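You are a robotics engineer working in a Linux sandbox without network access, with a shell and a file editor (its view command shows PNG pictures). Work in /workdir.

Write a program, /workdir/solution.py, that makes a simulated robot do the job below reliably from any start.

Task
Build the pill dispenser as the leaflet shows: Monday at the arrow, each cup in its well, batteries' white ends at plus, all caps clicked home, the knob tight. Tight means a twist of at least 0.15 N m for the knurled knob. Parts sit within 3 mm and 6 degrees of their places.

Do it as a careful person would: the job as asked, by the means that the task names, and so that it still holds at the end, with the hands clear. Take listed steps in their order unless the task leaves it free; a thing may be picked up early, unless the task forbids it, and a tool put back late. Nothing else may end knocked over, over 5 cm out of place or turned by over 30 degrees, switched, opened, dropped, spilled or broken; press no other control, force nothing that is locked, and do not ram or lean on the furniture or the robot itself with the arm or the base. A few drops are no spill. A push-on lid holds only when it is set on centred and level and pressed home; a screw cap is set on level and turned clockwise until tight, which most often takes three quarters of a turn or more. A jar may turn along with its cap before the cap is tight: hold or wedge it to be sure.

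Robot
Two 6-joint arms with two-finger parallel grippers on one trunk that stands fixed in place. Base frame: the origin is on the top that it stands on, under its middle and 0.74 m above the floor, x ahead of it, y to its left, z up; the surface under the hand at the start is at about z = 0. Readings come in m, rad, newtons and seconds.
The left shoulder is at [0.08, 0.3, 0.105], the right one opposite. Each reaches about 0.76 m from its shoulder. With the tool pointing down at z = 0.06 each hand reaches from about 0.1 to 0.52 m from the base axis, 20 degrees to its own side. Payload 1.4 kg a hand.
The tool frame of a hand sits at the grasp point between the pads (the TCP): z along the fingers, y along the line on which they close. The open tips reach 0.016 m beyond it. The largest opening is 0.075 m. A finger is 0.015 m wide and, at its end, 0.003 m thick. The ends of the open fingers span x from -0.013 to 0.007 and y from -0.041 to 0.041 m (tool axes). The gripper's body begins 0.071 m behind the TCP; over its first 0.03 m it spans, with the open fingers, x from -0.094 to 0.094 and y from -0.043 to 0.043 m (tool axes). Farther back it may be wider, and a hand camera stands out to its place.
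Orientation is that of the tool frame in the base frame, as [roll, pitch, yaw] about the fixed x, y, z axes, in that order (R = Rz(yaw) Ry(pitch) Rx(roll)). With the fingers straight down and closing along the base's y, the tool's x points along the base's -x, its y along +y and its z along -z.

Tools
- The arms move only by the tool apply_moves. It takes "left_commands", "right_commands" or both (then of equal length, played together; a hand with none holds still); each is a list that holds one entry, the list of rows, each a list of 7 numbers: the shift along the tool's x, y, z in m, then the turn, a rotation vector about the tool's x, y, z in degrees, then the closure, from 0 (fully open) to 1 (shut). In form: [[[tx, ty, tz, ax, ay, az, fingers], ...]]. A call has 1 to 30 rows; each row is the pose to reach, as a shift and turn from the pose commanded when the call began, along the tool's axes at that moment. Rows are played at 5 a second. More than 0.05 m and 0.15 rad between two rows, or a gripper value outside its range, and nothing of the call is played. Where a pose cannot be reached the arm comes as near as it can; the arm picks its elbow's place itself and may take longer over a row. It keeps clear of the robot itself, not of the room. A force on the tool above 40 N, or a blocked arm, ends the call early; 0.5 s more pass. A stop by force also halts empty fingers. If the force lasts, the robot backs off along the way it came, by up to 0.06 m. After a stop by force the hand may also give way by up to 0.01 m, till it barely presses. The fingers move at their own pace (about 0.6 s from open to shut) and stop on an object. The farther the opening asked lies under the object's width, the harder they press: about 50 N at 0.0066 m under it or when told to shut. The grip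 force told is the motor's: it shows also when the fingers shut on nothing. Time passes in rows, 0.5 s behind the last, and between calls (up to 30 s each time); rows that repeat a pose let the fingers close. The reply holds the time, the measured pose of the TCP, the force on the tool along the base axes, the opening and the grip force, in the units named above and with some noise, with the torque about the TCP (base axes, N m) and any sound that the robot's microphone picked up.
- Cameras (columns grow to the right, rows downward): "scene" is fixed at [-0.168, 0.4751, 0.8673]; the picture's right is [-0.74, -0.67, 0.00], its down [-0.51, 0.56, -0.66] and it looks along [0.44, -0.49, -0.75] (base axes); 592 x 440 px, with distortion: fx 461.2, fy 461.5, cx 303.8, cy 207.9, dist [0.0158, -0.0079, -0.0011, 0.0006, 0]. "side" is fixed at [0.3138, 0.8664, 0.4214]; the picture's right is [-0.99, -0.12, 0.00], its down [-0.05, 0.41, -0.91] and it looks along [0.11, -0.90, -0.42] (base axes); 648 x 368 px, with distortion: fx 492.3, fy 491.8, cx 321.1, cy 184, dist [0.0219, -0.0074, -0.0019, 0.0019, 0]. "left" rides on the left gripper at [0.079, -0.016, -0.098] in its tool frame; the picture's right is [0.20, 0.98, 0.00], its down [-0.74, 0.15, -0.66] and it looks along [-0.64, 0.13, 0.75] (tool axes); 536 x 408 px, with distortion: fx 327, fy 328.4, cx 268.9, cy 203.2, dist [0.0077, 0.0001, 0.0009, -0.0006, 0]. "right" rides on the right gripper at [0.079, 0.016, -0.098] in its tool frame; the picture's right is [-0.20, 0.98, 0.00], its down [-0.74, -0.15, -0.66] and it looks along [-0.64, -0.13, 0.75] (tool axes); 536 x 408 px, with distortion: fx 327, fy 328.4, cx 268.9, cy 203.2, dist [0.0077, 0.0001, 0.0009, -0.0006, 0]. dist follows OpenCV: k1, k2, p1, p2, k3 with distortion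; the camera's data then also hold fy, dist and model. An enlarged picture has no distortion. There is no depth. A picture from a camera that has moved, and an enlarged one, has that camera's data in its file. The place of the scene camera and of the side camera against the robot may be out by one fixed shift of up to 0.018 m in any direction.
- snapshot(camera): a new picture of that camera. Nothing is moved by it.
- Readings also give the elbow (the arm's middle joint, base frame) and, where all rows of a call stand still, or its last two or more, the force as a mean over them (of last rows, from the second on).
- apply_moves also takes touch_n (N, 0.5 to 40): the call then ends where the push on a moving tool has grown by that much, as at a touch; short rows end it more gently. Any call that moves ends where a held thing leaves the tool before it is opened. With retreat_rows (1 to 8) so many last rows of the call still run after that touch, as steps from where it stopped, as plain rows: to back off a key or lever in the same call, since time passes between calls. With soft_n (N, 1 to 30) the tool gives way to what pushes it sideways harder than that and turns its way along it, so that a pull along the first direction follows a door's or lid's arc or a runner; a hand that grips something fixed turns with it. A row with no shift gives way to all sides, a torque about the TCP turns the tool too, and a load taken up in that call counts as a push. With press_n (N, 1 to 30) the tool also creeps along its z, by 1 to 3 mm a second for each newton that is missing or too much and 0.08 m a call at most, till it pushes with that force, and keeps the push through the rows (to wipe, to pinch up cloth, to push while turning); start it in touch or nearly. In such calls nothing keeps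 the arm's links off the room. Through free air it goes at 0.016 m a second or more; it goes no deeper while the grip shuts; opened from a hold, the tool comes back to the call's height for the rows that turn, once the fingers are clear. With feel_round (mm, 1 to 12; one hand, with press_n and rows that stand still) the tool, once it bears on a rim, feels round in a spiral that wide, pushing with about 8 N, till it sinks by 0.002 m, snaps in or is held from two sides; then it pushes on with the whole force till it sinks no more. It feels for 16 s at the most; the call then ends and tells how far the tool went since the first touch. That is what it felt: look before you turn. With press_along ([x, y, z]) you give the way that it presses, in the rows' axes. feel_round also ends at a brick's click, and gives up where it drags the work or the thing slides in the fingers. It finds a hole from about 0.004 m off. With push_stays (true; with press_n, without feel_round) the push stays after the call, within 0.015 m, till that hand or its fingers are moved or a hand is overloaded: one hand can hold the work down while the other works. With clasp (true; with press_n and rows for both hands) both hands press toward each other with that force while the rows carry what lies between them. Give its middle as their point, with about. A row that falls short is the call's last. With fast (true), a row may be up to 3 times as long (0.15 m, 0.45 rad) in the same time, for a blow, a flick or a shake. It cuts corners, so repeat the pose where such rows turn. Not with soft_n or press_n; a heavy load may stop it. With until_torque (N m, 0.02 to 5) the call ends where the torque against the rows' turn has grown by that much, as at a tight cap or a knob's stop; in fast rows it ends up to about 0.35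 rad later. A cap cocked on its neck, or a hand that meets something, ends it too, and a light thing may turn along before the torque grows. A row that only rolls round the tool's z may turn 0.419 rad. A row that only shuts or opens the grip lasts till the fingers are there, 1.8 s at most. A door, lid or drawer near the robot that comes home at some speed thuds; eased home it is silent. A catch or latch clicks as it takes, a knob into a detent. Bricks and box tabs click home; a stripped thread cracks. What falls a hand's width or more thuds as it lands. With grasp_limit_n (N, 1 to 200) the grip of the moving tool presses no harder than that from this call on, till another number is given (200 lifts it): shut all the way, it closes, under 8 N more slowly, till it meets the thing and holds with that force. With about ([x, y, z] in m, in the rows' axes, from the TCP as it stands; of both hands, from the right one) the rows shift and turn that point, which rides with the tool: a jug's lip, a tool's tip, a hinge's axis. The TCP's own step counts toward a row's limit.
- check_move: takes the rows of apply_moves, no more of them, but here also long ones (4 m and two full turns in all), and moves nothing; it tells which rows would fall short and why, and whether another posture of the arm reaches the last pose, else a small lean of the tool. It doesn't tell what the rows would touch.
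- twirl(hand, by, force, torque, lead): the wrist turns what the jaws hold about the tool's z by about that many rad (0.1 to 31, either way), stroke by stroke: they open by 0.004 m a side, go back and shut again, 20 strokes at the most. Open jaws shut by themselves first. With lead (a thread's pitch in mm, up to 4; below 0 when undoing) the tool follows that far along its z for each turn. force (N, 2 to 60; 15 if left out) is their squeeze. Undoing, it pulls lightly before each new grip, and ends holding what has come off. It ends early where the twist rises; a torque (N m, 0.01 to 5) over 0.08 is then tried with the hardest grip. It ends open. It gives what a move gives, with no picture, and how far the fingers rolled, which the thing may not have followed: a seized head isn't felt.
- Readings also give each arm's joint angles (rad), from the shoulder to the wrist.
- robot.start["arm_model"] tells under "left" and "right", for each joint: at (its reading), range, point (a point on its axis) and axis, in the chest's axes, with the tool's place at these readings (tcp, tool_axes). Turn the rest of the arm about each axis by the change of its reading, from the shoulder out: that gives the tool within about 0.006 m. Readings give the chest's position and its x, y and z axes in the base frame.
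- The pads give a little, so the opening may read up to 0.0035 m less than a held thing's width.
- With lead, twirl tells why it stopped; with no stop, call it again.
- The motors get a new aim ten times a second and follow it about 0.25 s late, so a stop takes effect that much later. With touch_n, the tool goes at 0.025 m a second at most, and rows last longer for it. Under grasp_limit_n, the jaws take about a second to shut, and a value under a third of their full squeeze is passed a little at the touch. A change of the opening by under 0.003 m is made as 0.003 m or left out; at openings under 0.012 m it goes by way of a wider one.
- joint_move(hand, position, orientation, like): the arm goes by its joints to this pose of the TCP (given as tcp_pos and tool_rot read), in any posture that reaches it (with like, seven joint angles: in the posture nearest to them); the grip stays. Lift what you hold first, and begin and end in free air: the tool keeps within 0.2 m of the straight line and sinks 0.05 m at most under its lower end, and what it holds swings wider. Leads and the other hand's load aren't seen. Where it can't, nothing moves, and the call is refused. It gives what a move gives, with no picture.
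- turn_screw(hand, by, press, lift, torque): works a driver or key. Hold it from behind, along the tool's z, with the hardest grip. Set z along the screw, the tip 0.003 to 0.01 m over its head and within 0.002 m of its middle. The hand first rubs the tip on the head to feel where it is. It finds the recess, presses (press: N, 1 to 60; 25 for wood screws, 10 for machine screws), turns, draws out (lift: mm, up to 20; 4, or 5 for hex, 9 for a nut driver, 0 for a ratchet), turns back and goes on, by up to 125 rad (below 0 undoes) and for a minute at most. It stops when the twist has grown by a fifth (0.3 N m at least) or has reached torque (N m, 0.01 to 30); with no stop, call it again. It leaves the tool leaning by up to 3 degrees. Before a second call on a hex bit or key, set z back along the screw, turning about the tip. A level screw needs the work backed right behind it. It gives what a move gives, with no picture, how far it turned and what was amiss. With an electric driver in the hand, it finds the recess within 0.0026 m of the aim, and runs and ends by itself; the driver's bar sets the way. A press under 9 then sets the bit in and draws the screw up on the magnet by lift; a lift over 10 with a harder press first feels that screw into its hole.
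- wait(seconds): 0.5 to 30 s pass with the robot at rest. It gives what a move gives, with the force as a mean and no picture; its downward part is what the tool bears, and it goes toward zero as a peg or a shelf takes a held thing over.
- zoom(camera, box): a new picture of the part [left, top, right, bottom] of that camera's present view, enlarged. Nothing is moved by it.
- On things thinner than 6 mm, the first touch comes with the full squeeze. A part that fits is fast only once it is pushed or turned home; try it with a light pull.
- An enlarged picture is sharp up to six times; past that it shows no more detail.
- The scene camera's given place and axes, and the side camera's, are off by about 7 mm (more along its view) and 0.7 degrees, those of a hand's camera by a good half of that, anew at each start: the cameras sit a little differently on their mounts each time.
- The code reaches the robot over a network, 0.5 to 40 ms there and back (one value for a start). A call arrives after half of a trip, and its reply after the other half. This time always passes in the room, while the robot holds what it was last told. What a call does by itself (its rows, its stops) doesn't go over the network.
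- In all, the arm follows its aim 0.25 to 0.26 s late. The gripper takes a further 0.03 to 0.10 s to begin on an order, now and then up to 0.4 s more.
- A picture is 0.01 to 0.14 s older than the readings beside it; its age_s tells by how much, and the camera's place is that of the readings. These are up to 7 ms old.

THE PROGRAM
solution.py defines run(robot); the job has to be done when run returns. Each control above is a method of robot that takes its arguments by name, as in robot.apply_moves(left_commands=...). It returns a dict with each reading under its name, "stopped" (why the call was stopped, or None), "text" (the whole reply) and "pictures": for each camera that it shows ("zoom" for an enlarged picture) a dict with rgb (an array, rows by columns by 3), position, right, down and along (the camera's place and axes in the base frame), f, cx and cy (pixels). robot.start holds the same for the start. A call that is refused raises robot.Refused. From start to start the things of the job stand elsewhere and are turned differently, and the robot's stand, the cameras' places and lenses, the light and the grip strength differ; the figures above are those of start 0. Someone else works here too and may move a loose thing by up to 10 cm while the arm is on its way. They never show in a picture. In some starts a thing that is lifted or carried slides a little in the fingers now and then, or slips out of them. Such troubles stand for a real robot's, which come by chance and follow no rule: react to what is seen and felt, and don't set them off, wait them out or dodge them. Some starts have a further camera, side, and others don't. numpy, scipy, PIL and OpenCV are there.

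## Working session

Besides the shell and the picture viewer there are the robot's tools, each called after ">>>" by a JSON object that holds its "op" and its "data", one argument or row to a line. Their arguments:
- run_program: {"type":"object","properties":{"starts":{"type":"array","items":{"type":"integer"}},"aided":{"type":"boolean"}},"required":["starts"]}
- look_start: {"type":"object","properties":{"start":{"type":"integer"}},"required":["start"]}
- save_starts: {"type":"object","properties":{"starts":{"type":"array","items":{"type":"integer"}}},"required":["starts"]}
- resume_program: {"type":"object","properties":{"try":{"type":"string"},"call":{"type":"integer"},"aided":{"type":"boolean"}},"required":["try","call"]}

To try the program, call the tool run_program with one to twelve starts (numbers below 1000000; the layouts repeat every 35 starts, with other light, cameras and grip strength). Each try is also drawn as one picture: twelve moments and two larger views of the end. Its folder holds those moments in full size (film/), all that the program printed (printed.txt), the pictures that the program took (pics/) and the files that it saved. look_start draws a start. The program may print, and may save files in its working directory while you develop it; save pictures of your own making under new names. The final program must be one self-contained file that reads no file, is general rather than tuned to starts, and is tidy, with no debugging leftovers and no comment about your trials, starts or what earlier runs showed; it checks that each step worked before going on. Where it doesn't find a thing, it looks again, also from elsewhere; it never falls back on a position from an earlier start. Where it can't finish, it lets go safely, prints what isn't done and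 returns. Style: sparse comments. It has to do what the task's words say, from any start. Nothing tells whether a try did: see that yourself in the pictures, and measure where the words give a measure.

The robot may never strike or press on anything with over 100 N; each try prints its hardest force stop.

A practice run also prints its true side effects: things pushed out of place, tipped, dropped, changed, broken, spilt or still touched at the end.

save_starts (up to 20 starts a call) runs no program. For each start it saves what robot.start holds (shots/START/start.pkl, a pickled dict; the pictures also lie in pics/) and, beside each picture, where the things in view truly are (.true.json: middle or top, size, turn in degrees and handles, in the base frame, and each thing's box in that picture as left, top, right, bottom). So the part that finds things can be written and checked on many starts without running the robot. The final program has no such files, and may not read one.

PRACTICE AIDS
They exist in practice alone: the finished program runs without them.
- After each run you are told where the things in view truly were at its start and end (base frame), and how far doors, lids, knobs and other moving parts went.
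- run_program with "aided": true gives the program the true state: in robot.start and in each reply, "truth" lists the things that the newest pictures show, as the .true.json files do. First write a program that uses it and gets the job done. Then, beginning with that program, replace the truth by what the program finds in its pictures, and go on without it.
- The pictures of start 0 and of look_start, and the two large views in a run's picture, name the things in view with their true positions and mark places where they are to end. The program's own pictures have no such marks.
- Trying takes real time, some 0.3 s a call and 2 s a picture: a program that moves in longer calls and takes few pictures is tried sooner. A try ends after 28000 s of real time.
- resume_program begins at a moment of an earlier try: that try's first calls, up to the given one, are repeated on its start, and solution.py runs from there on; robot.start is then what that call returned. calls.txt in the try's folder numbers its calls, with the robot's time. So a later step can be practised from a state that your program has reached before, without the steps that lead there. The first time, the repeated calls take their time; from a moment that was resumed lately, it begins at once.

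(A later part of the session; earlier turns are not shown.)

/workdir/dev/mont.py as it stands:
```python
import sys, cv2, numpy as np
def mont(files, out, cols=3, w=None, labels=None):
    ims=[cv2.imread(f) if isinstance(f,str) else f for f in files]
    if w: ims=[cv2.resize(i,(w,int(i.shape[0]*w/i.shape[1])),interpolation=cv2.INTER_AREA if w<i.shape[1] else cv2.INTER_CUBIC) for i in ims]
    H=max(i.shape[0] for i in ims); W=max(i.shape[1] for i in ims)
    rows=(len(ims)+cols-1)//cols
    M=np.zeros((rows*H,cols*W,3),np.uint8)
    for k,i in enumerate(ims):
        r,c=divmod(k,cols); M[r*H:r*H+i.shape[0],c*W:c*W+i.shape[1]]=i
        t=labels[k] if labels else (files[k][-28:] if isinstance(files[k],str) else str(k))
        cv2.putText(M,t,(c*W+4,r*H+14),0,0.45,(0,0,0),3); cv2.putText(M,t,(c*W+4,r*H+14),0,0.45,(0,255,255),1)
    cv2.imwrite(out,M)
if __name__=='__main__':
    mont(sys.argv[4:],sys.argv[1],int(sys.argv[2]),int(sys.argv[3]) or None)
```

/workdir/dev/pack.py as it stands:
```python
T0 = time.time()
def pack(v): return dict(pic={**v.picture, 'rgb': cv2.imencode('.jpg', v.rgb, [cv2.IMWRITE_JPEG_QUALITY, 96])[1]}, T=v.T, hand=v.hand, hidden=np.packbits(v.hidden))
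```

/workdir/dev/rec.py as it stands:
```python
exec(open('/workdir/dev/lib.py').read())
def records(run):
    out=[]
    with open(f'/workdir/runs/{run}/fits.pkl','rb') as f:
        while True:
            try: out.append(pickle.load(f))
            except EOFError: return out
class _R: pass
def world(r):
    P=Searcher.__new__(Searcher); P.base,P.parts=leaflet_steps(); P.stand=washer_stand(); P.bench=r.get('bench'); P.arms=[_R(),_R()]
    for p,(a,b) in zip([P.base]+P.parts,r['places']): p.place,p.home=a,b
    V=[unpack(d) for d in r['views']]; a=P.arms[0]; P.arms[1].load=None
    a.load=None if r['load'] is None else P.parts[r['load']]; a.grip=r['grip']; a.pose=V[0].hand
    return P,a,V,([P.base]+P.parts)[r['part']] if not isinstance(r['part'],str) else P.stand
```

```bash
cd /workdir; for s in 88 71 87 83; do echo "=== $s"; awk '/^## washer/{p=1} /^== state 13/{p=0} p' runs/032_start$s/log.txt | grep -v "check_move" | head -${N:-48} | cut -c1-130; done
```

```text
=== 88
## washer right tilt 12 shunned 0 final True call 257 t 252 real 700 cpu 88
  261 refit washer stand 0.83 n 200 [ -2.2  -4.6  -2.6 |  0.0  0.2  -1.7]
  261 refit washer 0.81 n 43 [ -0.0   0.1   0.1 |  0.0  0.0  -0.0]
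  273 lower True to 11.0 [  0.1   0.8  10.7 | -0.1  0.1   0.0] [ 1.4 -1.3  1.2]
  274 refit washer stand 0.70 n 209 [  0.9   1.4  -0.2 | -0.1  0.2   0.3]
  274 refit washer 0.70 n 49 [ -0.0   0.0   0.0 | -0.0 -0.0   0.0]
  278 lower True to 1.5 [  0.1  -0.1   2.0 |  0.2 -0.1  -0.1] [0.2 1.1 1.8]
  284 refit washer 0.50 n 59 [  0.6  -0.7   1.0 | -0.1 -0.1  -0.0]
  took: gap 23.2 grip vs plan [ -0.3  -0.7   1.3 | -0.0  0.1  -0.0]
  291 grip 0.58 n 41 [  0.1  -0.1   0.1 |  0.0  0.0  -0.0] gap 23.2
  291 grip loose 0.62 n 42 [ -0.2  -0.1  -0.0 |  0.0  2.4  -0.0] gap 23.2
  291 refit base 0.37 n 821 [  0.1  -0.9  -0.0 |  0.0  0.1  -0.0]
    seen rel [  3.2  -0.6  31.2 | -0.0 -0.8  -0.3] TRUE [  0.0   3.0  31.0 |  0.0  0.0  54.0]
  297 lower True to 17.5 [  0.2  -0.5  17.8 | -0.1 -0.1   0.1] [3.3 2.5 1.4]
  299 grip 0.49 n 48 [ -0.0  -0.0  -0.0 |  0.0 -0.0  -0.0] gap 23.2
  299 grip loose 0.57 n 46 [ -0.5  -0.0   0.1 |  0.0  2.0  -0.0] gap 23.2
  299 refit base 0.37 n 728 [ -0.1   0.5   0.2 |  0.0  0.0   0.1]
    seen rel [ -1.4  -0.6  17.8 | -0.1  0.1   0.0] TRUE [ -3.0   0.0  18.0 |  0.0  0.0  54.0]
  309 lower False to -0.0 [  0.6   0.3  11.5 |  0.1 -0.1   0.0] [ 1.5 -0.5  3.6]
  315 lower True to 17.5 [ -0.8  -0.7  16.6 | -0.2 -0.0  -0.0] [2.  0.6 2.1]
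  317 grip 0.43 n 53 [  0.0   0.0   0.0 | -0.0  0.0   0.0] gap 23.2
  317 grip loose 0.48 n 51 [ -1.0   0.0   0.7 |  0.0  2.3  -0.0] gap 23.2
  317 refit base 0.36 n 720 [ -0.1   0.8   0.0 | -0.3  0.2  -0.2]
    seen rel [ -2.5  -0.3  16.9 | -0.1 -0.1   0.3] TRUE [ -3.0  -1.0  17.0 |  0.0  0.0  54.0]
  327 lower False to -0.0 [ -0.0   0.1  11.5 |  0.0 -0.3  -0.1] [1.9 0.8 5.6]
  333 lower True to 17.5 [ -0.3  -0.2  17.2 | -0.0  0.0  -0.2] [1.5 0.5 1.7]
  335 grip 0.44 n 51 [ -0.0  -0.1  -0.0 |  0.0 -0.0  -0.0] gap 23.2
  335 grip loose 0.53 n 47 [ -0.2  -0.1  -0.6 |  0.0  3.6  -0.0] gap 23.2
  335 refit base 0.36 n 718 [ -0.1  -1.2  -0.4 |  0.1  0.1   0.1]
    seen rel [  0.7   0.6  17.7 | -0.1  0.4  -0.4] TRUE [ -3.0   2.0  17.0 |  0.0  0.0  54.0]
  345 lower False to -0.0 [ -0.3  -0.4  12.1 | -0.2 -0.0  -0.2] [0.1 1.  4.4]
  351 lower True to 17.5 [ -0.7  -0.0  15.6 | -0.3  0.1   0.0] [3.1 1.5 1.8]
  353 grip 0.40 n 54 [ -0.0   0.0   0.0 | -0.0  0.0   0.0] gap 23.2
  353 grip loose 0.43 n 53 [ -1.6   0.1   1.1 |  0.0  3.5  -0.0] gap 23.2
  353 refit base 0.35 n 693 [  0.1  -0.1   0.3 |  0.1  0.0   0.0]
    seen rel [ -0.7   0.6  15.3 |  0.0  0.3   0.1] TRUE [ -3.0   1.0  15.0 |  0.0  0.0  54.0]
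  363 lower False to -0.0 [  0.1   0.7  11.4 |  0.2 -0.3   0.1] [1.6 1.3 5.7]
  369 lower True to 17.5 [  1.1  -1.2  18.1 |  0.1 -0.1  -0.2] [-0.3  1.2  1.3]
  371 grip 0.58 n 45 [ -0.0  -0.0   0.0 |  0.0  0.1  -0.0] gap 23.2
  371 grip loose 0.70 n 42 [ -0.2  -0.0   0.0 |  0.0  1.1  -0.0] gap 23.2
  371 refit base 0.37 n 737 [  0.0  -0.1  -0.0 | -0.3  0.3  -0.3]
    seen rel [ -1.3  -1.2  18.5 | -0.1 -0.5   0.3] TRUE [ -2.0   0.0  19.0 |  0.0  0.0  54.0]
  381 lower False to -0.0 [ -0.5   0.1  12.2 | -0.1  0.2   0.1] [ 0.3 -0.2  6.4]
  389 lower True to 17.5 [ -0.4  -0.0  17.3 | -0.0  0.3  -0.1] [2.4 2.4 1.7]
  391 grip 0.45 n 52 [ -0.0   0.0  -0.0 | -0.0 -0.0   0.0] gap 23.2
  391 grip loose 0.52 n 49 [ -1.2  -0.0   0.5 | -0.0  3.6   0.0] gap 23.2
  391 refit base 0.36 n 714 [ -0.7   0.6   0.2 |  0.1  0.0   0.4]
    seen rel [ -0.8  -0.8  17.2 |  0.3  0.6  -0.4] TRUE [ -2.0   0.0  17.0 |  0.0  0.0  54.0]
=== 71
## washer left tilt 20 shunned 0 final True call 649 t 590 real 1168 cpu 148
  653 refit washer stand 0.78 n 168 [  1.3  -1.1  -0.0 | -0.0  0.2  -1.3]
  653 refit washer 0.86 n 57 [ -0.0   0.1   0.1 |  0.0  0.0   0.0]
  663 lower True to 11.0 [ -0.5   0.1   7.3 |  0.2  0.0  -0.1] [-1.3  1.   0.3]
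  664 refit washer stand 0.76 n 201 [ -1.4  -0.1   0.8 |  0.1  0.1   0.1]
  664 refit washer 0.79 n 79 [  0.7  -0.2  -0.4 |  0.0  0.2   0.0]
  668 lower True to 1.5 [  1.3  -1.2   4.7 | -0.2 -0.3  -0.2] [1.7 0.1 1.4]
  674 refit washer 0.71 n 54 [  0.5   0.3  -0.1 |  0.0  0.2   0.0]
  took: gap 23.2 grip vs plan [  0.8   0.5   1.0 |  0.0  0.3   0.2]
  681 grip 0.93 n 43 [  0.0   0.1   0.1 |  0.0  0.4  -0.0] gap 23.2
  681 grip loose 0.95 n 43 [  0.1   0.0  -0.1 |  0.0  0.9  -0.0] gap 23.2
  681 refit base 0.46 n 929 [  1.4   3.8  -0.8 | -0.2  0.4   0.2]
    seen rel [ -2.5  -5.2  26.8 |  0.5  0.3   0.0] TRUE [ -3.2  -4.6  27.0 |  0.0  0.0  -6.0]
  685 lower True to 17.5 [ -0.1  -0.3  21.0 | -0.3 -0.5   0.0] [ 1.4 -0.7  2.8]
  687 grip 0.97 n 45 [ -0.0   0.0   0.0 |  0.0  0.2  -0.0] gap 23.2
  687 grip loose 0.97 n 45 [ -0.0   0.0  -0.0 |  0.0  0.4  -0.0] gap 23.2
  687 refit base 0.43 n 898 [ -1.6  -0.4  -0.4 | -0.1  0.5  -0.1]
    seen rel [  0.7  -0.5  21.7 | -0.3 -0.4   0.1] TRUE [  0.0  -0.8  21.0 |  0.0  0.0  -6.0]
  699 lower False to -0.0 [ -0.1  -0.6   7.7 | -0.0 -0.0  -0.1] [ 3.4 -1.1  6.6]
  705 lower True to 17.5 [ -0.1   1.0  16.7 |  0.1  0.0   0.3] [ 0.6 -0.8  2.7]
  707 grip 0.76 n 48 [ -0.0  -0.0  -0.0 |  0.0  0.1  -0.0] gap 23.2
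  707 grip loose 0.78 n 48 [  0.1  -0.0  -0.3 |  0.0  0.4  -0.0] gap 23.2
  707 refit base 0.42 n 779 [ -0.0   0.3   0.5 | -0.1  0.4  -0.0]
    seen rel [ -0.5   0.4  16.4 |  0.1  0.2   0.3] TRUE [ -0.9   0.3  16.0 |  0.0  0.0  -6.0]
  723 lower False to -0.0 [  0.6   0.1   7.9 | -0.0 -0.1   0.1] [ 3.3 -2.8  3.3]
  729 lower True to 17.5 [  0.3  -0.2  18.0 |  0.0 -0.0  -0.1] [ 3.  -1.1  0.3]
  731 grip 0.92 n 47 [ -0.0   0.0  -0.0 |  0.0  0.1  -0.0] gap 23.2
  731 grip loose 0.90 n 47 [  0.2  -0.0  -0.3 |  0.0  0.3  -0.0] gap 23.2
  731 refit base 0.43 n 842 [ -1.0  -1.0   0.3 | -0.2  0.4  -0.0]
    seen rel [  0.8   0.2  17.9 |  0.1  0.1  -0.0] TRUE [  1.1   0.1  18.0 |  0.0  0.0  -7.0]
  739 lower False to -0.0 [  0.4   0.5  12.9 | -0.1 -0.4  -0.1] [ 1.1 -1.   6.4]
  745 lower True to 17.5 [  0.3   0.5  16.6 |  0.1  0.0   0.3] [ 0.  -0.6  2. ]
  747 grip 0.78 n 48 [  0.0   0.0  -0.0 |  0.0 -0.0  -0.0] gap 23.2
  747 grip loose 0.78 n 48 [  0.0   0.0  -0.1 |  0.0  0.0  -0.0] gap 23.2
  747 refit base 0.42 n 825 [ -0.7  -0.2  -0.6 | -0.1  0.5  -0.0]
    seen rel [  0.4   0.3  17.2 | -0.0  0.1   0.2] TRUE [  0.1   0.2  17.0 |  0.0  0.0  -6.0]
  757 lower False to -0.0 [  0.6   0.1  13.9 | -0.1 -0.2  -0.0] [ 0.6 -0.6  5. ]
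  763 lower True to 17.5 [ -1.5   0.3  16.6 |  0.0  0.2  -0.0] [-1.4  0.9  0.4]
  765 grip 0.67 n 50 [ -0.0  -0.0  -0.0 |  0.0  0.0  -0.0] gap 23.2
  765 grip loose 0.68 n 49 [ -0.1  -0.0   0.1 |  0.0 -0.0  -0.0] gap 23.2
  765 refit base 0.42 n 768 [ -1.1  -0.8   0.3 | -0.1  0.8  -0.2]
    seen rel [ -1.9   0.6  16.5 |  0.0 -0.0   0.2] TRUE [ -0.9   0.3  17.0 |  0.0  0.0  -7.0]
  773 lower False to -0.0 [  0.3  -0.0  13.4 | -0.1 -0.1  -0.0] [ 0.3 -0.1  5.5]
  781 lower True to 17.5 [  0.2  -0.3  17.2 |  0.2 -0.1   0.2] [0.3 0.6 3. ]
  783 grip 0.74 n 48 [ -0.0   0.0  -0.0 |  0.0 -0.1  -0.0] gap 23.2
  783 grip loose 0.74 n 48 [ -0.1   0.0   0.1 |  0.0 -0.2  -0.0] gap 23.2
  783 refit base 0.43 n 830 [ -1.2  -0.2  -0.5 | -0.1  0.4   0.1]
    seen rel [  0.6  -0.1  17.7 |  0.0  0.3   0.2] TRUE [  0.0  -0.8  17.0 |  0.0  0.0  -7.0]
=== 87
## washer right tilt 12 shunned 0 final True call 184 t 213 real 633 cpu 70
  188 refit washer stand 0.85 n 184 [  1.3  -1.7   0.1 | -0.0  0.0  -0.5]
  188 refit washer 0.88 n 49 [ -0.2   0.2   0.2 |  0.0  0.0   0.0]
  198 lower True to 11.0 [  0.6   0.1  12.0 | -0.2 -0.2   0.1] [-0.2  0.1  2. ]
  199 refit washer stand 0.78 n 237 [  0.2  -0.5   0.1 | -0.0  0.0  -0.0]
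  199 refit washer 0.83 n 68 [ -0.2   0.2   0.1 |  0.0  0.1  -0.0]
  205 lower True to 1.5 [ -0.5   0.3   1.9 | -0.1  0.1  -0.0] [-0.5  0.7  1.4]
  211 refit washer 0.72 n 58 [  0.3  -0.0   0.3 | -0.1  0.1   0.0]
  took: gap 24.8 grip vs plan [ -1.0   0.0   0.9 | -0.0 -0.1  -0.1]
  218 grip 0.93 n 42 [  0.1   0.0   0.1 |  0.1  0.0  -0.0] gap 24.8
  218 grip loose 0.93 n 42 [ -0.0  -0.0   0.2 |  0.1 -0.0  -0.0] gap 24.8
  218 refit base 0.55 n 868 [  0.4   1.7   0.4 |  0.0 -0.0   0.5]
    seen rel [ -1.3  -1.8  31.3 | -0.5 -0.3  -0.7] TRUE [  1.0  -2.0  31.0 |  0.0  0.0  69.0]
  224 lower True to 17.5 [ -0.0   0.2  16.8 |  0.1  0.1   0.1] [ 0.  -0.5  0.4]
  226 grip 0.77 n 45 [ -0.0  -0.1  -0.0 |  0.1 -0.0  -0.0] gap 24.8
  226 grip loose 0.77 n 45 [ -0.0  -0.1  -0.0 |  0.1 -0.2  -0.0] gap 24.8
  226 refit base 0.51 n 718 [  0.3   0.0   0.2 |  0.1 -0.1   0.5]
    seen rel [  0.4   0.5  16.5 | -0.1  0.1  -0.5] TRUE [ -1.0   0.0  17.0 |  0.0  0.0  70.0]
  240 lower False to -0.0 [  0.7  -0.6   4.6 |  0.2 -0.4  -0.2] [1.7 0.8 4.8]
  242 grip 0.70 n 52 [  0.0   0.0  -0.0 |  0.1 -0.0  -0.0] gap 24.8
  242 grip loose 0.70 n 52 [ -0.0   0.0   0.0 |  0.1 -0.1  -0.0] gap 24.8
  242 refit base 0.50 n 650 [  0.5  -1.0  -0.2 |  0.0 -0.0   0.5]
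    seen rel [  0.7   0.0   4.8 | -0.4 -0.3  -0.7] TRUE [  0.0   1.0   5.0 |  0.0  0.0  70.0]
  248 refit washer 0.79 n 55 [ -0.5   0.3  -0.7 | -0.0  0.0   0.0]
  stays True
  done TRUE [  0.0   1.0  -0.0 |  0.0  0.0  70.0]
=== 83
## washer right tilt 12 shunned 0 final True call 311 t 342 real 791 cpu 96
  315 refit washer stand 0.83 n 176 [  3.2   0.9  -2.6 |  0.0  0.1  -0.5]
  315 refit washer 0.82 n 39 [ -0.1   0.0   0.1 | -0.0  0.0   0.0]
  327 lower True to 11.0 [ -0.5   1.3  10.3 |  0.3 -0.2   0.2] [1.2 0.1 1. ]
  328 refit washer stand 0.77 n 201 [ -0.4   0.3   0.8 |  0.0  0.2  -0.1]
  328 refit washer 0.81 n 69 [  0.2   0.0  -0.1 |  0.0  0.1   0.0]
  332 lower True to 1.5 [ -0.2   0.9   1.7 |  0.3  0.1   0.2] [1.  0.8 1.2]
  338 refit washer 0.67 n 60 [ -0.6  -0.1  -0.1 | -0.0 -0.2  -0.0]
  took: gap 23.4 grip vs plan [  0.4  -0.0  -0.1 |  0.3 -0.1  -0.0]
  345 grip 0.71 n 41 [  0.2  -0.0   0.1 |  0.0 -0.2  -0.0] gap 23.4
  345 grip loose 0.73 n 41 [  0.3  -0.0   0.2 |  0.0 -0.9  -0.0] gap 23.4
  345 refit base 0.35 n 799 [  0.1   0.5  -0.4 |  0.1  0.1  -0.9]
    seen rel [ -0.4   0.5  32.2 | -0.2 -0.2   0.7] TRUE [ -2.0  -1.0  33.0 |  0.0  0.0   8.0]
  351 lower True to 17.5 [ -0.8  -0.8  18.1 | -0.3  0.1  -0.1] [4.  2.2 0.4]
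  353 grip 0.53 n 48 [ -0.0   0.0  -0.0 |  0.0 -0.1  -0.0] gap 23.4
  353 grip loose 0.58 n 49 [  0.6  -0.0  -0.5 | -0.0 -1.2   0.0] gap 23.4
  353 refit base 0.34 n 732 [ -0.1   0.4   0.2 |  0.2  0.2  -0.9]
    seen rel [ -1.4   1.2  17.5 | -0.1  0.3   0.7] TRUE [ -2.0  -2.0  18.0 |  0.0  0.0   7.0]
  363 lower False to -0.0 [ -0.6  -0.4  12.3 | -0.0 -0.2  -0.1] [0.1 0.6 4.7]
  369 lower True to 17.5 [  0.0  -0.1  20.8 |  0.1 -0.2  -0.2] [2.5 1.6 0.8]
  371 grip 0.82 n 43 [  0.1  -0.1  -0.0 |  0.0 -0.3  -0.0] gap 23.4
  371 grip loose 0.87 n 43 [  0.8  -0.1  -0.8 | -0.0 -0.5   0.0] gap 23.4
  371 refit base 0.35 n 748 [ -0.4  -0.3   0.5 |  0.2  0.3  -0.3]
    seen rel [  0.3   0.3  20.0 | -0.6 -0.3   0.2] TRUE [ -2.0   0.0  21.0 |  0.0  0.0   6.0]
  389 lower False to -0.0 [  0.5   0.2   5.1 |  0.3 -0.6  -0.1] [3.  2.5 6.8]
  391 grip 0.28 n 38 [ -0.0   0.0  -0.0 | -0.0 -0.0   0.0] gap 23.4
  391 grip loose 0.38 n 47 [  0.4  -0.1  -1.3 |  0.0 -4.9  -0.0] gap 23.4
  391 refit base 0.34 n 698 [ -0.4  -0.8  -1.0 |  0.1  0.2   0.5]
    seen rel [  1.0  -0.5   6.1 | -0.5 -0.4  -0.5] TRUE [ -1.0   0.0   7.0 |  0.0  0.0   6.0]
  397 refit washer 0.60 n 53 [ -0.8   2.4  -0.2 |  0.0  0.0   0.0]
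  stays True
  done TRUE [ -1.0   0.0  -0.0 |  0.0  0.0   6.0]
```

```bash
cd /workdir; cat dev/stat.py; cat dev/replay.py; ls runs/032_start88 | grep "fit_\(29\|31\|33\)" | tr '\n' ' '
```

```text
import re,glob,sys,collections,numpy as np
np.set_printoptions(precision=1,suppress=True,linewidth=200)
num=lambda s:np.array([float(x) for x in re.findall(r'-?\d+\.\d',s)])
A=collections.defaultdict(list);B=collections.defaultdict(list);C=collections.defaultdict(list);D=collections.defaultdict(list)
for f in sorted(sum([glob.glob('/workdir/runs/%s_*/log.txt'%r) for r in sys.argv[1:]],[])):
    part=None
    for l in open(f):
        m=re.match(r'## (.*) (left|right) tilt (-?\d+)',l)
        if m: part=m[1] if 'cup' not in m[1] or 'wheel' in m[1] else 'cup'; k=0; j=0; tilt=int(m[3])
        m=re.match(r'\s+\d+ refit ([a-zA-Z ]+) (\d\.\d+) n \d+ (.*)',l)
        if m and part and k<2: (A,B)[k][part].append(num(m[3])[2]); k+=1
        if 'seen rel' in l and 'TRUE' in l:
            j+=1
            a,b=l.split('TRUE'); d=num(a)[:3]-num(b)[:3]
            if j==2: C[part].append(d[2]); D[part].append(np.hypot(*d[:2]))
for p in A: print('%-14s first z %5.1f ±%.1f  second %5.1f ±%.1f | seen-true z %5.1f ±%.1f  xy %.1f max %.1f n %d'%(p,np.mean(A[p]),np.std(A[p]),np.mean(B[p]),np.std(B[p]),np.mean(C[p]),np.std(C[p]),np.mean(D[p]),np.max(D[p] or [0]),len(C[p])))
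"""Replays the chain of fits of recorded episodes with the present models."""
exec(open('/workdir/dev/rec.py').read())
exec(open('/workdir/dev/pack.py').read()) if 'unpack' not in globals() else None
def episodes(prefixes):
    out=[]
    for d in sorted(sum([glob.glob('/workdir/runs/%s_*'%p) for p in prefixes],[])):
        if not os.path.exists(d+'/fits.pkl'): continue
        R=records(os.path.basename(d))
        for i,r in enumerate(R):
            if r['kind']=='refit' and r['args'][1]==6 and len(r['views'])==1 and i+6<len(R):
                e=R[i:i+7]
                if [x['kind'] for x in e]==['refit']*3+['grip','refit']*2 and e[1]['args'][1]==2.1 and e[2]['args'][1]==0.3 and (e[2]['part']==15 or e[6]['rel'] is not None and e[4]['rel'] is not None):
                    out.append((os.path.basename(d),e))
    return out
def setup(r):
    P,a,V,part=world(r); P.washer=P.parts[13]; P.cover=P.parts[12]; P.knob=P.parts[14]; P.stand.place=r['stand']
    if not r['off_stand']: P.washer.carrier=P.stand
    return P,a,V,part
def replay(e,tweak=None,show=None):
    def S(r):
        x=setup(r)
        if tweak: tweak(x[0])
        return x
    P,a,V,thing=S(e[0]); f1=P.refit(a,V,thing,*e[0]['args'])
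    P,a,V2,thing=S(e[1]); g=levelled(f1.T,f1.T[2,3]); f2=P.refit(a,V2,thing,g,*e[1]['args'][1:])
    P,a,V3,part=S(e[2]); pose=levelled(f2.T,f2.T[2,3])@(shift(z=STAND) if thing.name=='washer stand' else np.eye(4)); v=V3[0]
    pose=shift(*-(inv(v.hand)@pose)[1,3]*v.hand[:3,1])@pose
    f3=P.refit(a,V3,part,pose,*e[2]['args'][1:]); grip=inv(v.hand)@f3.T; errs=[]; scores=[f1.score,f2.score,f3.score]; ims=[(V[0],f1),(V2[0],f2),(v,f3)]
    for g,b in (e[3:5],e[5:7]):
        P,a,V,part=S(g); a.grip=grip; f=P.refit_grip(a,V[0],0.4,0.5); P.sight_grip(a,V[0]); grip=a.grip; scores.append(f.score); ims.append((V[0],f))
        P,a,V,host=S(b); a.grip=grip; h=P.refit(a,V,host,*b['args']); scores.append(h.score); ims.append((V[-1],h))
        seen=V[-1].hand@grip; true=h.T@b['rel']; d=(seen-true)[:3,3]; ray=unit(seen[:3,3]-V[-1].eye); fw=unit(ray*[1,1,0])
        errs.append([d@fw,d@np.cross(UP,fw),d[2]])
    if show: return ims
    return np.r_[f1.T[2,3],f2.T[2,3],np.ravel(errs)]/MM,np.array(scores)
def kind(e):
    k=e[2]['part']; return {1:'battery',2:'battery',3:'lens',4:'hatch',5:'wheel',13:'cover',14:'washer',15:'knob',16:'lid'}.get(k,'cup')
def table(E,tweak=None,each=False):
    r=[replay(e,tweak) for _,e in E]; X=np.array([x for x,_ in r]); Sc=np.array([s for _,s in r])
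    if each:
        for (n,e),x,s in zip(E,X,Sc): print('   ',n,e[0]['n'],x.round(1),s.round(2))
    return X,Sc
if __name__=='__main__':
    E=episodes(sys.argv[1].split(','))
    for k in sys.argv[2].split(','):
        X,Sc=table([x for x in E if kind(x[1])==k][:40],each=len(sys.argv)>3)
        print('%-8s n%d z1 z2 | fwd side z | fwd side z'%(k,len(X)),X.mean(0).round(1),'sd',X.std(0).round(1),Sc.mean(0).round(2),flush=True)
fit_291a_base.jpg fit_291a_held.jpg fit_291a_heldloose.jpg fit_291b_base.jpg fit_299a_base.jpg fit_299a_held.jpg fit_299a_heldloose.jpg fit_299b_base.jpg fit_317a_base.jpg fit_317a_held.jpg fit_317a_heldloose.jpg fit_317b_base.jpg fit_335a_base.jpg fit_335a_held.jpg fit_335a_heldloose.jpg fit_335b_base.jpg 
```

```bash
cd /workdir; R=runs/032_start88; python dev/mont.py v/a.jpg 3 536 $R/fit_299a_base.jpg $R/fit_299b_base.jpg $R/fit_299a_held.jpg runs/032_start83/fit_353a_base.jpg runs/032_start83/fit_353b_base.jpg runs/032_start83/fit_353a_held.jpg
```

```text
(no output)
```

View /workdir/v/a.jpg

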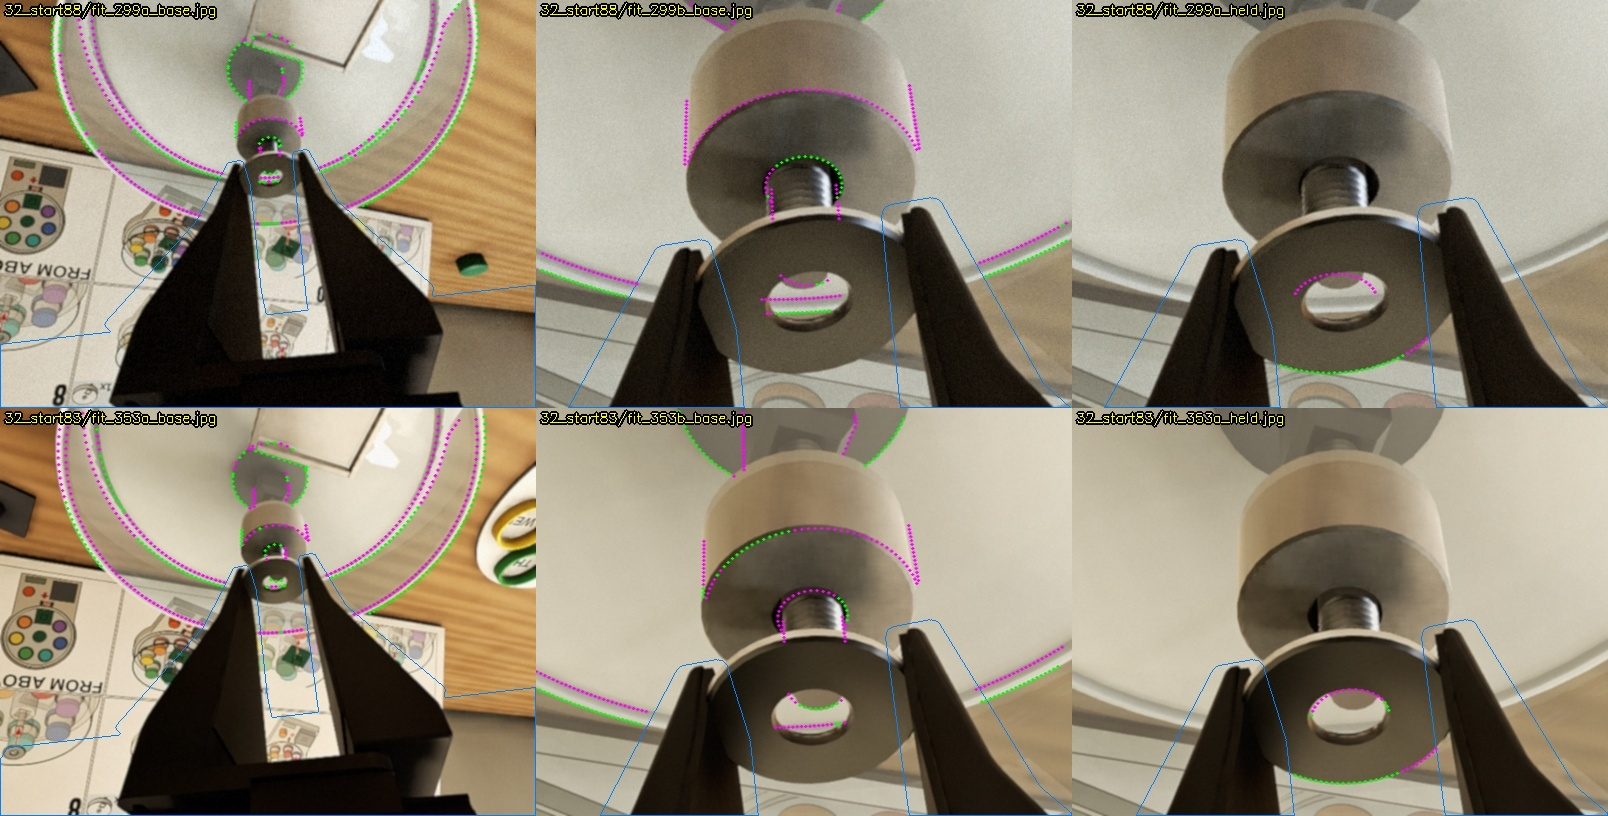

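```bash
cd /workdir && wc -l src/*.py && cat src/30_parts.py
```

```text
   125 src/10_geom.py
   151 src/20_solids.py
   167 src/30_parts.py
   241 src/40_vision.py
   242 src/50_arm.py
   337 src/60_plan.py
   148 src/70_watch.py
   185 src/75_search.py
   357 src/80_job.py
  1953 total
# ---------------------------------------------------------------- the parts (mm, from the middle of each one's foot)

WOOD, WHITE, GREY, DARK, SOOT, BLACK = (170, 115, 62), (235, 232, 222), (78, 78, 80), (50, 46, 44), (35, 32, 30), (0, 0, 0)
RED, GREEN, BLUE, ORANGE = (220, 45, 38), (52, 110, 64), (40, 92, 113), (214, 89, 12)
SILVER, STEEL, STONE, PILLS = (205, 205, 200), (150, 140, 125), (145, 140, 133), (215, 200, 185)
DAYS = {'Monday': (225, 56, 38), 'Tuesday': (228, 133, 35), 'Wednesday': (205, 168, 22), 'Thursday': (75, 180, 65),
        'Friday': (45, 156, 144), 'Saturday': (40, 68, 150), 'Sunday': (150, 70, 163)}
WELLS = {day: rz(2 * np.pi * k / 7)[:2, 0] * -56.1 for k, day in enumerate(DAYS)}
DECK = 28
STAND = 12 * MM


def base_model():
    top = lambda height: (DECK, DECK + height)
    solids = [disc(92, (0, DECK), WHITE, fillet=3, edges='s'),
              box((-172, 0), (-77.8, 77.8), (0, DECK), WHITE, fillet=3, edges='s'),
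              box((-161, -111), (9.6, 62.4), top(2.1), DARK, edges='sf'),
              box((-165.4, -148.6), (-64.9, -15.1), top(0.2), (180, 188, 140)),
              Solid(top(0.2), RED, [(-106.5, -9), (-117.9, 1.7), (-117.9, -19.7)]),
              box((-125.7, -117.9), (-12.7, -5.3), top(0.2), RED),
              disc(10.3, top(6.1), GREY, at=(-122, -50), edges='sf'),
              disc(2.7, top(12.9), WHITE, at=(-122, -50), fillet=2, edges='s'),
              disc(19.9, top(1.4), (120, 118, 115), edges='sf'),
              block((0, 0), (13.8, 13.8), top(19.2), GREY, edges='sf'),
              disc(4, (DECK, 85), (205, 195, 175), edges=''),
              disc(4, (85, 99.5), GREY, fillet=1, edges='s')]
    solids += [block((-136, y), (50, 2.5), top(14.5), GREY, edges='sf') for y in (8.4, 63.6)]
    solids += [block((-95.1, y), (11.7, 5.7), top(7.1), GREY, edges='sf') for y in (-13.8, 13.8)]
    solids += [block((x, y), (2.8, 5.5), top(9.1), (110, 105, 102), edges='s')
               for x in (-159.6, -141.4, -130.6, -112.4) for y in (17, 55)]
    return solids


def wheel_model():
    solids = [disc(80, (0, 4.2), WHITE, edges='s'), disc(15.2, (4.2, 30), WHITE, edges='s'),
              block((0, 0), (14.8, 14.8), (29.9, 30.05), DARK, edges='sf')]
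    return solids + [disc(18.7, (4.2, 13.2), DAYS[day], bore=16.6, at=at, edges='sf') for day, at in WELLS.items()]


def window_and_tab():
    solids = [box((-99.5, -86.5), (-9.5, 9.5), (0, 6.2), RED, edges='sf')]
    for s in (-19.65, 19.65):
        solids += [block((-55.8, s), (41.6, 2.3), (44.5, 48.3), WHITE, edges='s'),
                   block((-55.8 + s, 0), (2.3, 37), (44.5, 48.3), WHITE, edges='s')]
    return solids


def cover_model():
    return [disc(87, (41.3, 44.8), SILVER, bore=85.3, fillet=0.6, edges='sf'),
            disc(87, (0, 3.7), SILVER, bore=85.3, fillet=0.6, edges='sf'),
            disc(14.7, (42, 58), WHITE, fillet=0.4, edges='sc'), disc(4.7, (57.9, 58.05), (120, 110, 100), edges='sf'),
            disc(86.5, (0, 44.5), None, edges=''), *window_and_tab()]


def finger_model(gap):
    """The faces of the fingers that the hand's camera sees, in the tool frame."""
    solids, inner = [], gap / MM / 2
    back = ry(-2.6 * DEG) @ np.array([[0, 0, 1], [1, 0, 0], [0, 1, 0]])
    for s in (1, -1):
        solids.append(Solid(sorted((-s * inner, -s * (inner + 1))), BLACK, [(5.1, 16), (-5, 16), (-35.4, -25), (7.3, -25)],
                            R=rx(np.pi / 2), edges='sf'))
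        for (z0, t0), (z1, t1) in (((0, 3.2), (-27.7, 7.2)), ((-27.7, 7.2), (-56, 17.7))):
            outline = [(s * inner, z0), (s * inner, z1), (s * (inner + t1), z1), (s * (inner + t0), z0)][::s]
            solids.append(Solid((-1, 0), BLACK, outline, at=(5.1, 0, 16), R=back, edges='sf'))
    return solids


LEAFLET = [Solid((-213.4, 213.4), WHITE, [(0, 2.7), (190, 0), (156, 264)], R=rx(np.pi / 2), edges='sf')]
BENCH = LEAFLET + [box((205, 400), (-900, 1500), (0, 900), None), box((-520, 400), (-900, -550), (0, 900), None),
                   box((-180, 0), (503, 660), (0, 45), None), disc(58, (0, 40), None, at=(-270, 575)),
                   box((-350, 0), (645, 1500), (0, 70), None), box((-10, 400), (645, 1500), (0, 300), None)]
POLE = [disc(62, (0, 70), None, at=(-10, 0)), disc(32, (0, 900), None, at=(-10, 0))]
FEET = [solid for y in (-300, 300) for solid in (block((60, y), (76, 204), (0, 4), None),
                                                 disc(48, (0, 145), None, at=(60, y)))]
MOUNTINGS = POLE + FEET
# Where the robot's own guard against touching itself may begin to hold the arms back
BERTH = [solid for y in (-300, 300) for solid in (block((60, y), (116, 244), (0, 34), None),
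                                                  disc(70, (0, 168), None, at=(60, y)))]


class Part:
    """A thing of the job, with how it is gripped and where it belongs.

    width, tip, squeeze: the grip's width, the fingertips' height on the part and the grip's force.
    length: how long the sides are on which it is gripped.
    ways: the number of yaws that the grip may have (0: any); turns: the same for the part in its seat.
    seat: its place on its host; entry: how far above that it first meets the host;
    proud: how far above it the part may come to rest before it is pushed or screwed home.
    patch: the colour, radius and middle of a round patch by which it is spotted; mottle: how uneven that colour is.
    """

    def __init__(self, name, solids, patch, width=0.0, tip=0.0, squeeze=25.0, ways=0, turns=0, host=None, seat=(0, 0, 0),
                 entry=0.0, proud=0.0, snaps=False, mottle=None, length=None):
        self.name, self.solids, self.host, self.snaps, self.mottle = name, solids, host, snaps, mottle
        self.patch = patch[0], patch[1] * MM, np.multiply(patch[2], MM)
        self.width, self.tip, self.squeeze, self.ways, self.turns = width * MM, tip * MM, squeeze, ways, turns
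        self.length = (length or width) * MM
        self.seat, self.entry, self.proud = shift(*np.multiply(seat, MM)), entry * MM, proud * MM
        self.corners = np.concatenate([apply(solid.T, solid.corners) for solid in solids])
        self.radius, self.height = norm(self.corners[:, :2]).max(), self.corners[:, 2].max()
        self.balls = self.filling()
        self.place = None  # its pose on the table, or on its host once it is home
        self.home = False
        self.carrier = None  # the stand that it lies on

    @property
    def pose(self):
        if self.carrier:
            return None if self.carrier.place is None else self.carrier.place @ shift(z=STAND)
        if self.home:
            return None if self.host.pose is None else self.host.pose @ self.place
        return self.place

    def on(self, *parts):
        """Whether it is one of these, or built onto one."""
        return self in parts or self.carrier in parts or self.home and self.host.on(*parts)

    def filling(self):
        """Balls (x, y, z, radius) that fill the part, for keeping it clear of things."""
        sides = ConvexHull(self.corners[:, :2]).equations
        r = min(max(self.height / 2, 5 * MM), 14 * MM)
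        a = np.arange(-8, 9) * 1.3 * r
        balls = vector(*np.meshgrid(a, a, np.unique([r, max(self.height - r, r)])), r).reshape(-1, 4)
        return balls[(balls[:, :2] @ sides[:, :2].T + sides[:, 2]).max(1) < -0.3 * r]

    def hull(self, T, margin):
        return apply(T, np.concatenate([self.corners + step for step in np.r_[EYE, -EYE] * margin]))


def washer_stand():
    solids = [block((0, 0), (40, 40), (0, 4), SOOT, fillet=1, edges='sf'), disc(7.5, (4, 12), SOOT, edges='')]
    return Part('washer stand', solids, (DARK, 23, (0, 0, 4)), turns=4)


def leaflet_steps():
    """The base and the parts in the leaflet's order."""
    base = Part('base', base_model(), (WHITE, 100, (-30, 0, DECK)), turns=1)
    lying = dict(R=rx(np.pi / 2), at=(0, 0, 7), fillet=0.4, edges='sf')
    cell = [disc(7.2, (-25.1, 9), BLUE, **lying), disc(7.2, (9, 24.3), WHITE, **lying)]
    lens = [disc(14.35, (0, 15), ORANGE, edges='sf'), Dome((15, 24.5), ORANGE, radius=14.3)]
    hatch = [block((0, 0), (57, 64.3), (0, 20.75), STONE, fillet=0.45, edges='sfc')]
    parts = [Part('battery', cell, (BLUE, 12, (0, 8, 8)), 14, 2, 30, ways=2, turns=1, host=base, seat=(x, 36, DECK + 2.1),
                  entry=12.4, proud=5, snaps=True, mottle=0.3, length=49) for x in (-121.5, -150.5)]
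    wheel = Part('cup wheel', wheel_model(), (WHITE, 80, (0, 0, 6)), 30.4, 12, 30, turns=1, host=base,
                 seat=(0, 0, DECK + 1.4), entry=17.8)
    parts += [Part('alarm lens', lens, (ORANGE, 16, (0, 0, 12)), 29, 3.5, host=base, seat=(-122, -50, DECK), entry=7,
                   proud=1, snaps=True, mottle=0.24),
              Part('battery hatch', hatch, (STONE, 36, (0, 0, 14)), 56.4, 6, ways=2, turns=2, host=base,
                   seat=(-136, 36, DECK), entry=16, proud=3, snaps=True, length=64), wheel]
    for day in ('Wednesday', 'Tuesday', 'Monday', 'Sunday', 'Saturday', 'Friday', 'Thursday'):
        cup = [disc(15, (23, 32), DAYS[day], fillet=0.7, edges='sf'), disc(15, (0, 23), PILLS, fillet=3, edges='sf')]
        parts.append(Part(day + ' cup', cup, (DAYS[day], 16, (0, 0, 29)), 30, 16, 14, host=wheel, seat=(*WELLS[day], 4.2),
                          entry=9, mottle=0.11 if day == 'Wednesday' else 0.38))
    cover = Part('cover', cover_model(), (WHITE, 16, (0, 0, 54)), 29.4, 46.5, 35, turns=1, host=base, seat=(0, 0, DECK),
                 entry=29.5)
    lid = [block((0, 0), (41.8, 41.8), (7.5, 9), GREEN, fillet=0.4, edges='sc'), block((0, 0), (36, 36), (0, 7.5), GREEN, edges=''),
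           block((0, 0), (13.4, 13.4), (9, 23), GREEN, fillet=1, edges='s')]
    parts += [cover,
              Part('washer', [disc(12.8, (1.9, 2), STEEL, bore=4.75, edges='s')], (STEEL, 13, (0, 0, 2)), 26, -5, 25, host=base,
                   seat=(0, 0, DECK + 58), entry=13.5, proud=5),
              Part('knob', [disc(16.35, (0, 18.7), GREEN, fillet=1, edges='sf')], (GREEN, 18, (0, 0, 12)), 34, 5, host=base,
                   seat=(0, 0, DECK + 60), entry=11.5, proud=7, mottle=0.28),
              Part('window lid', lid, (GREEN, 24, (0, 0, 10)), 13.4, 11, 30, ways=4, turns=4, host=cover,
                   seat=(-55.8, 0, 42.3), entry=6, proud=3, snaps=True, mottle=0.2)]
    return base, parts
```

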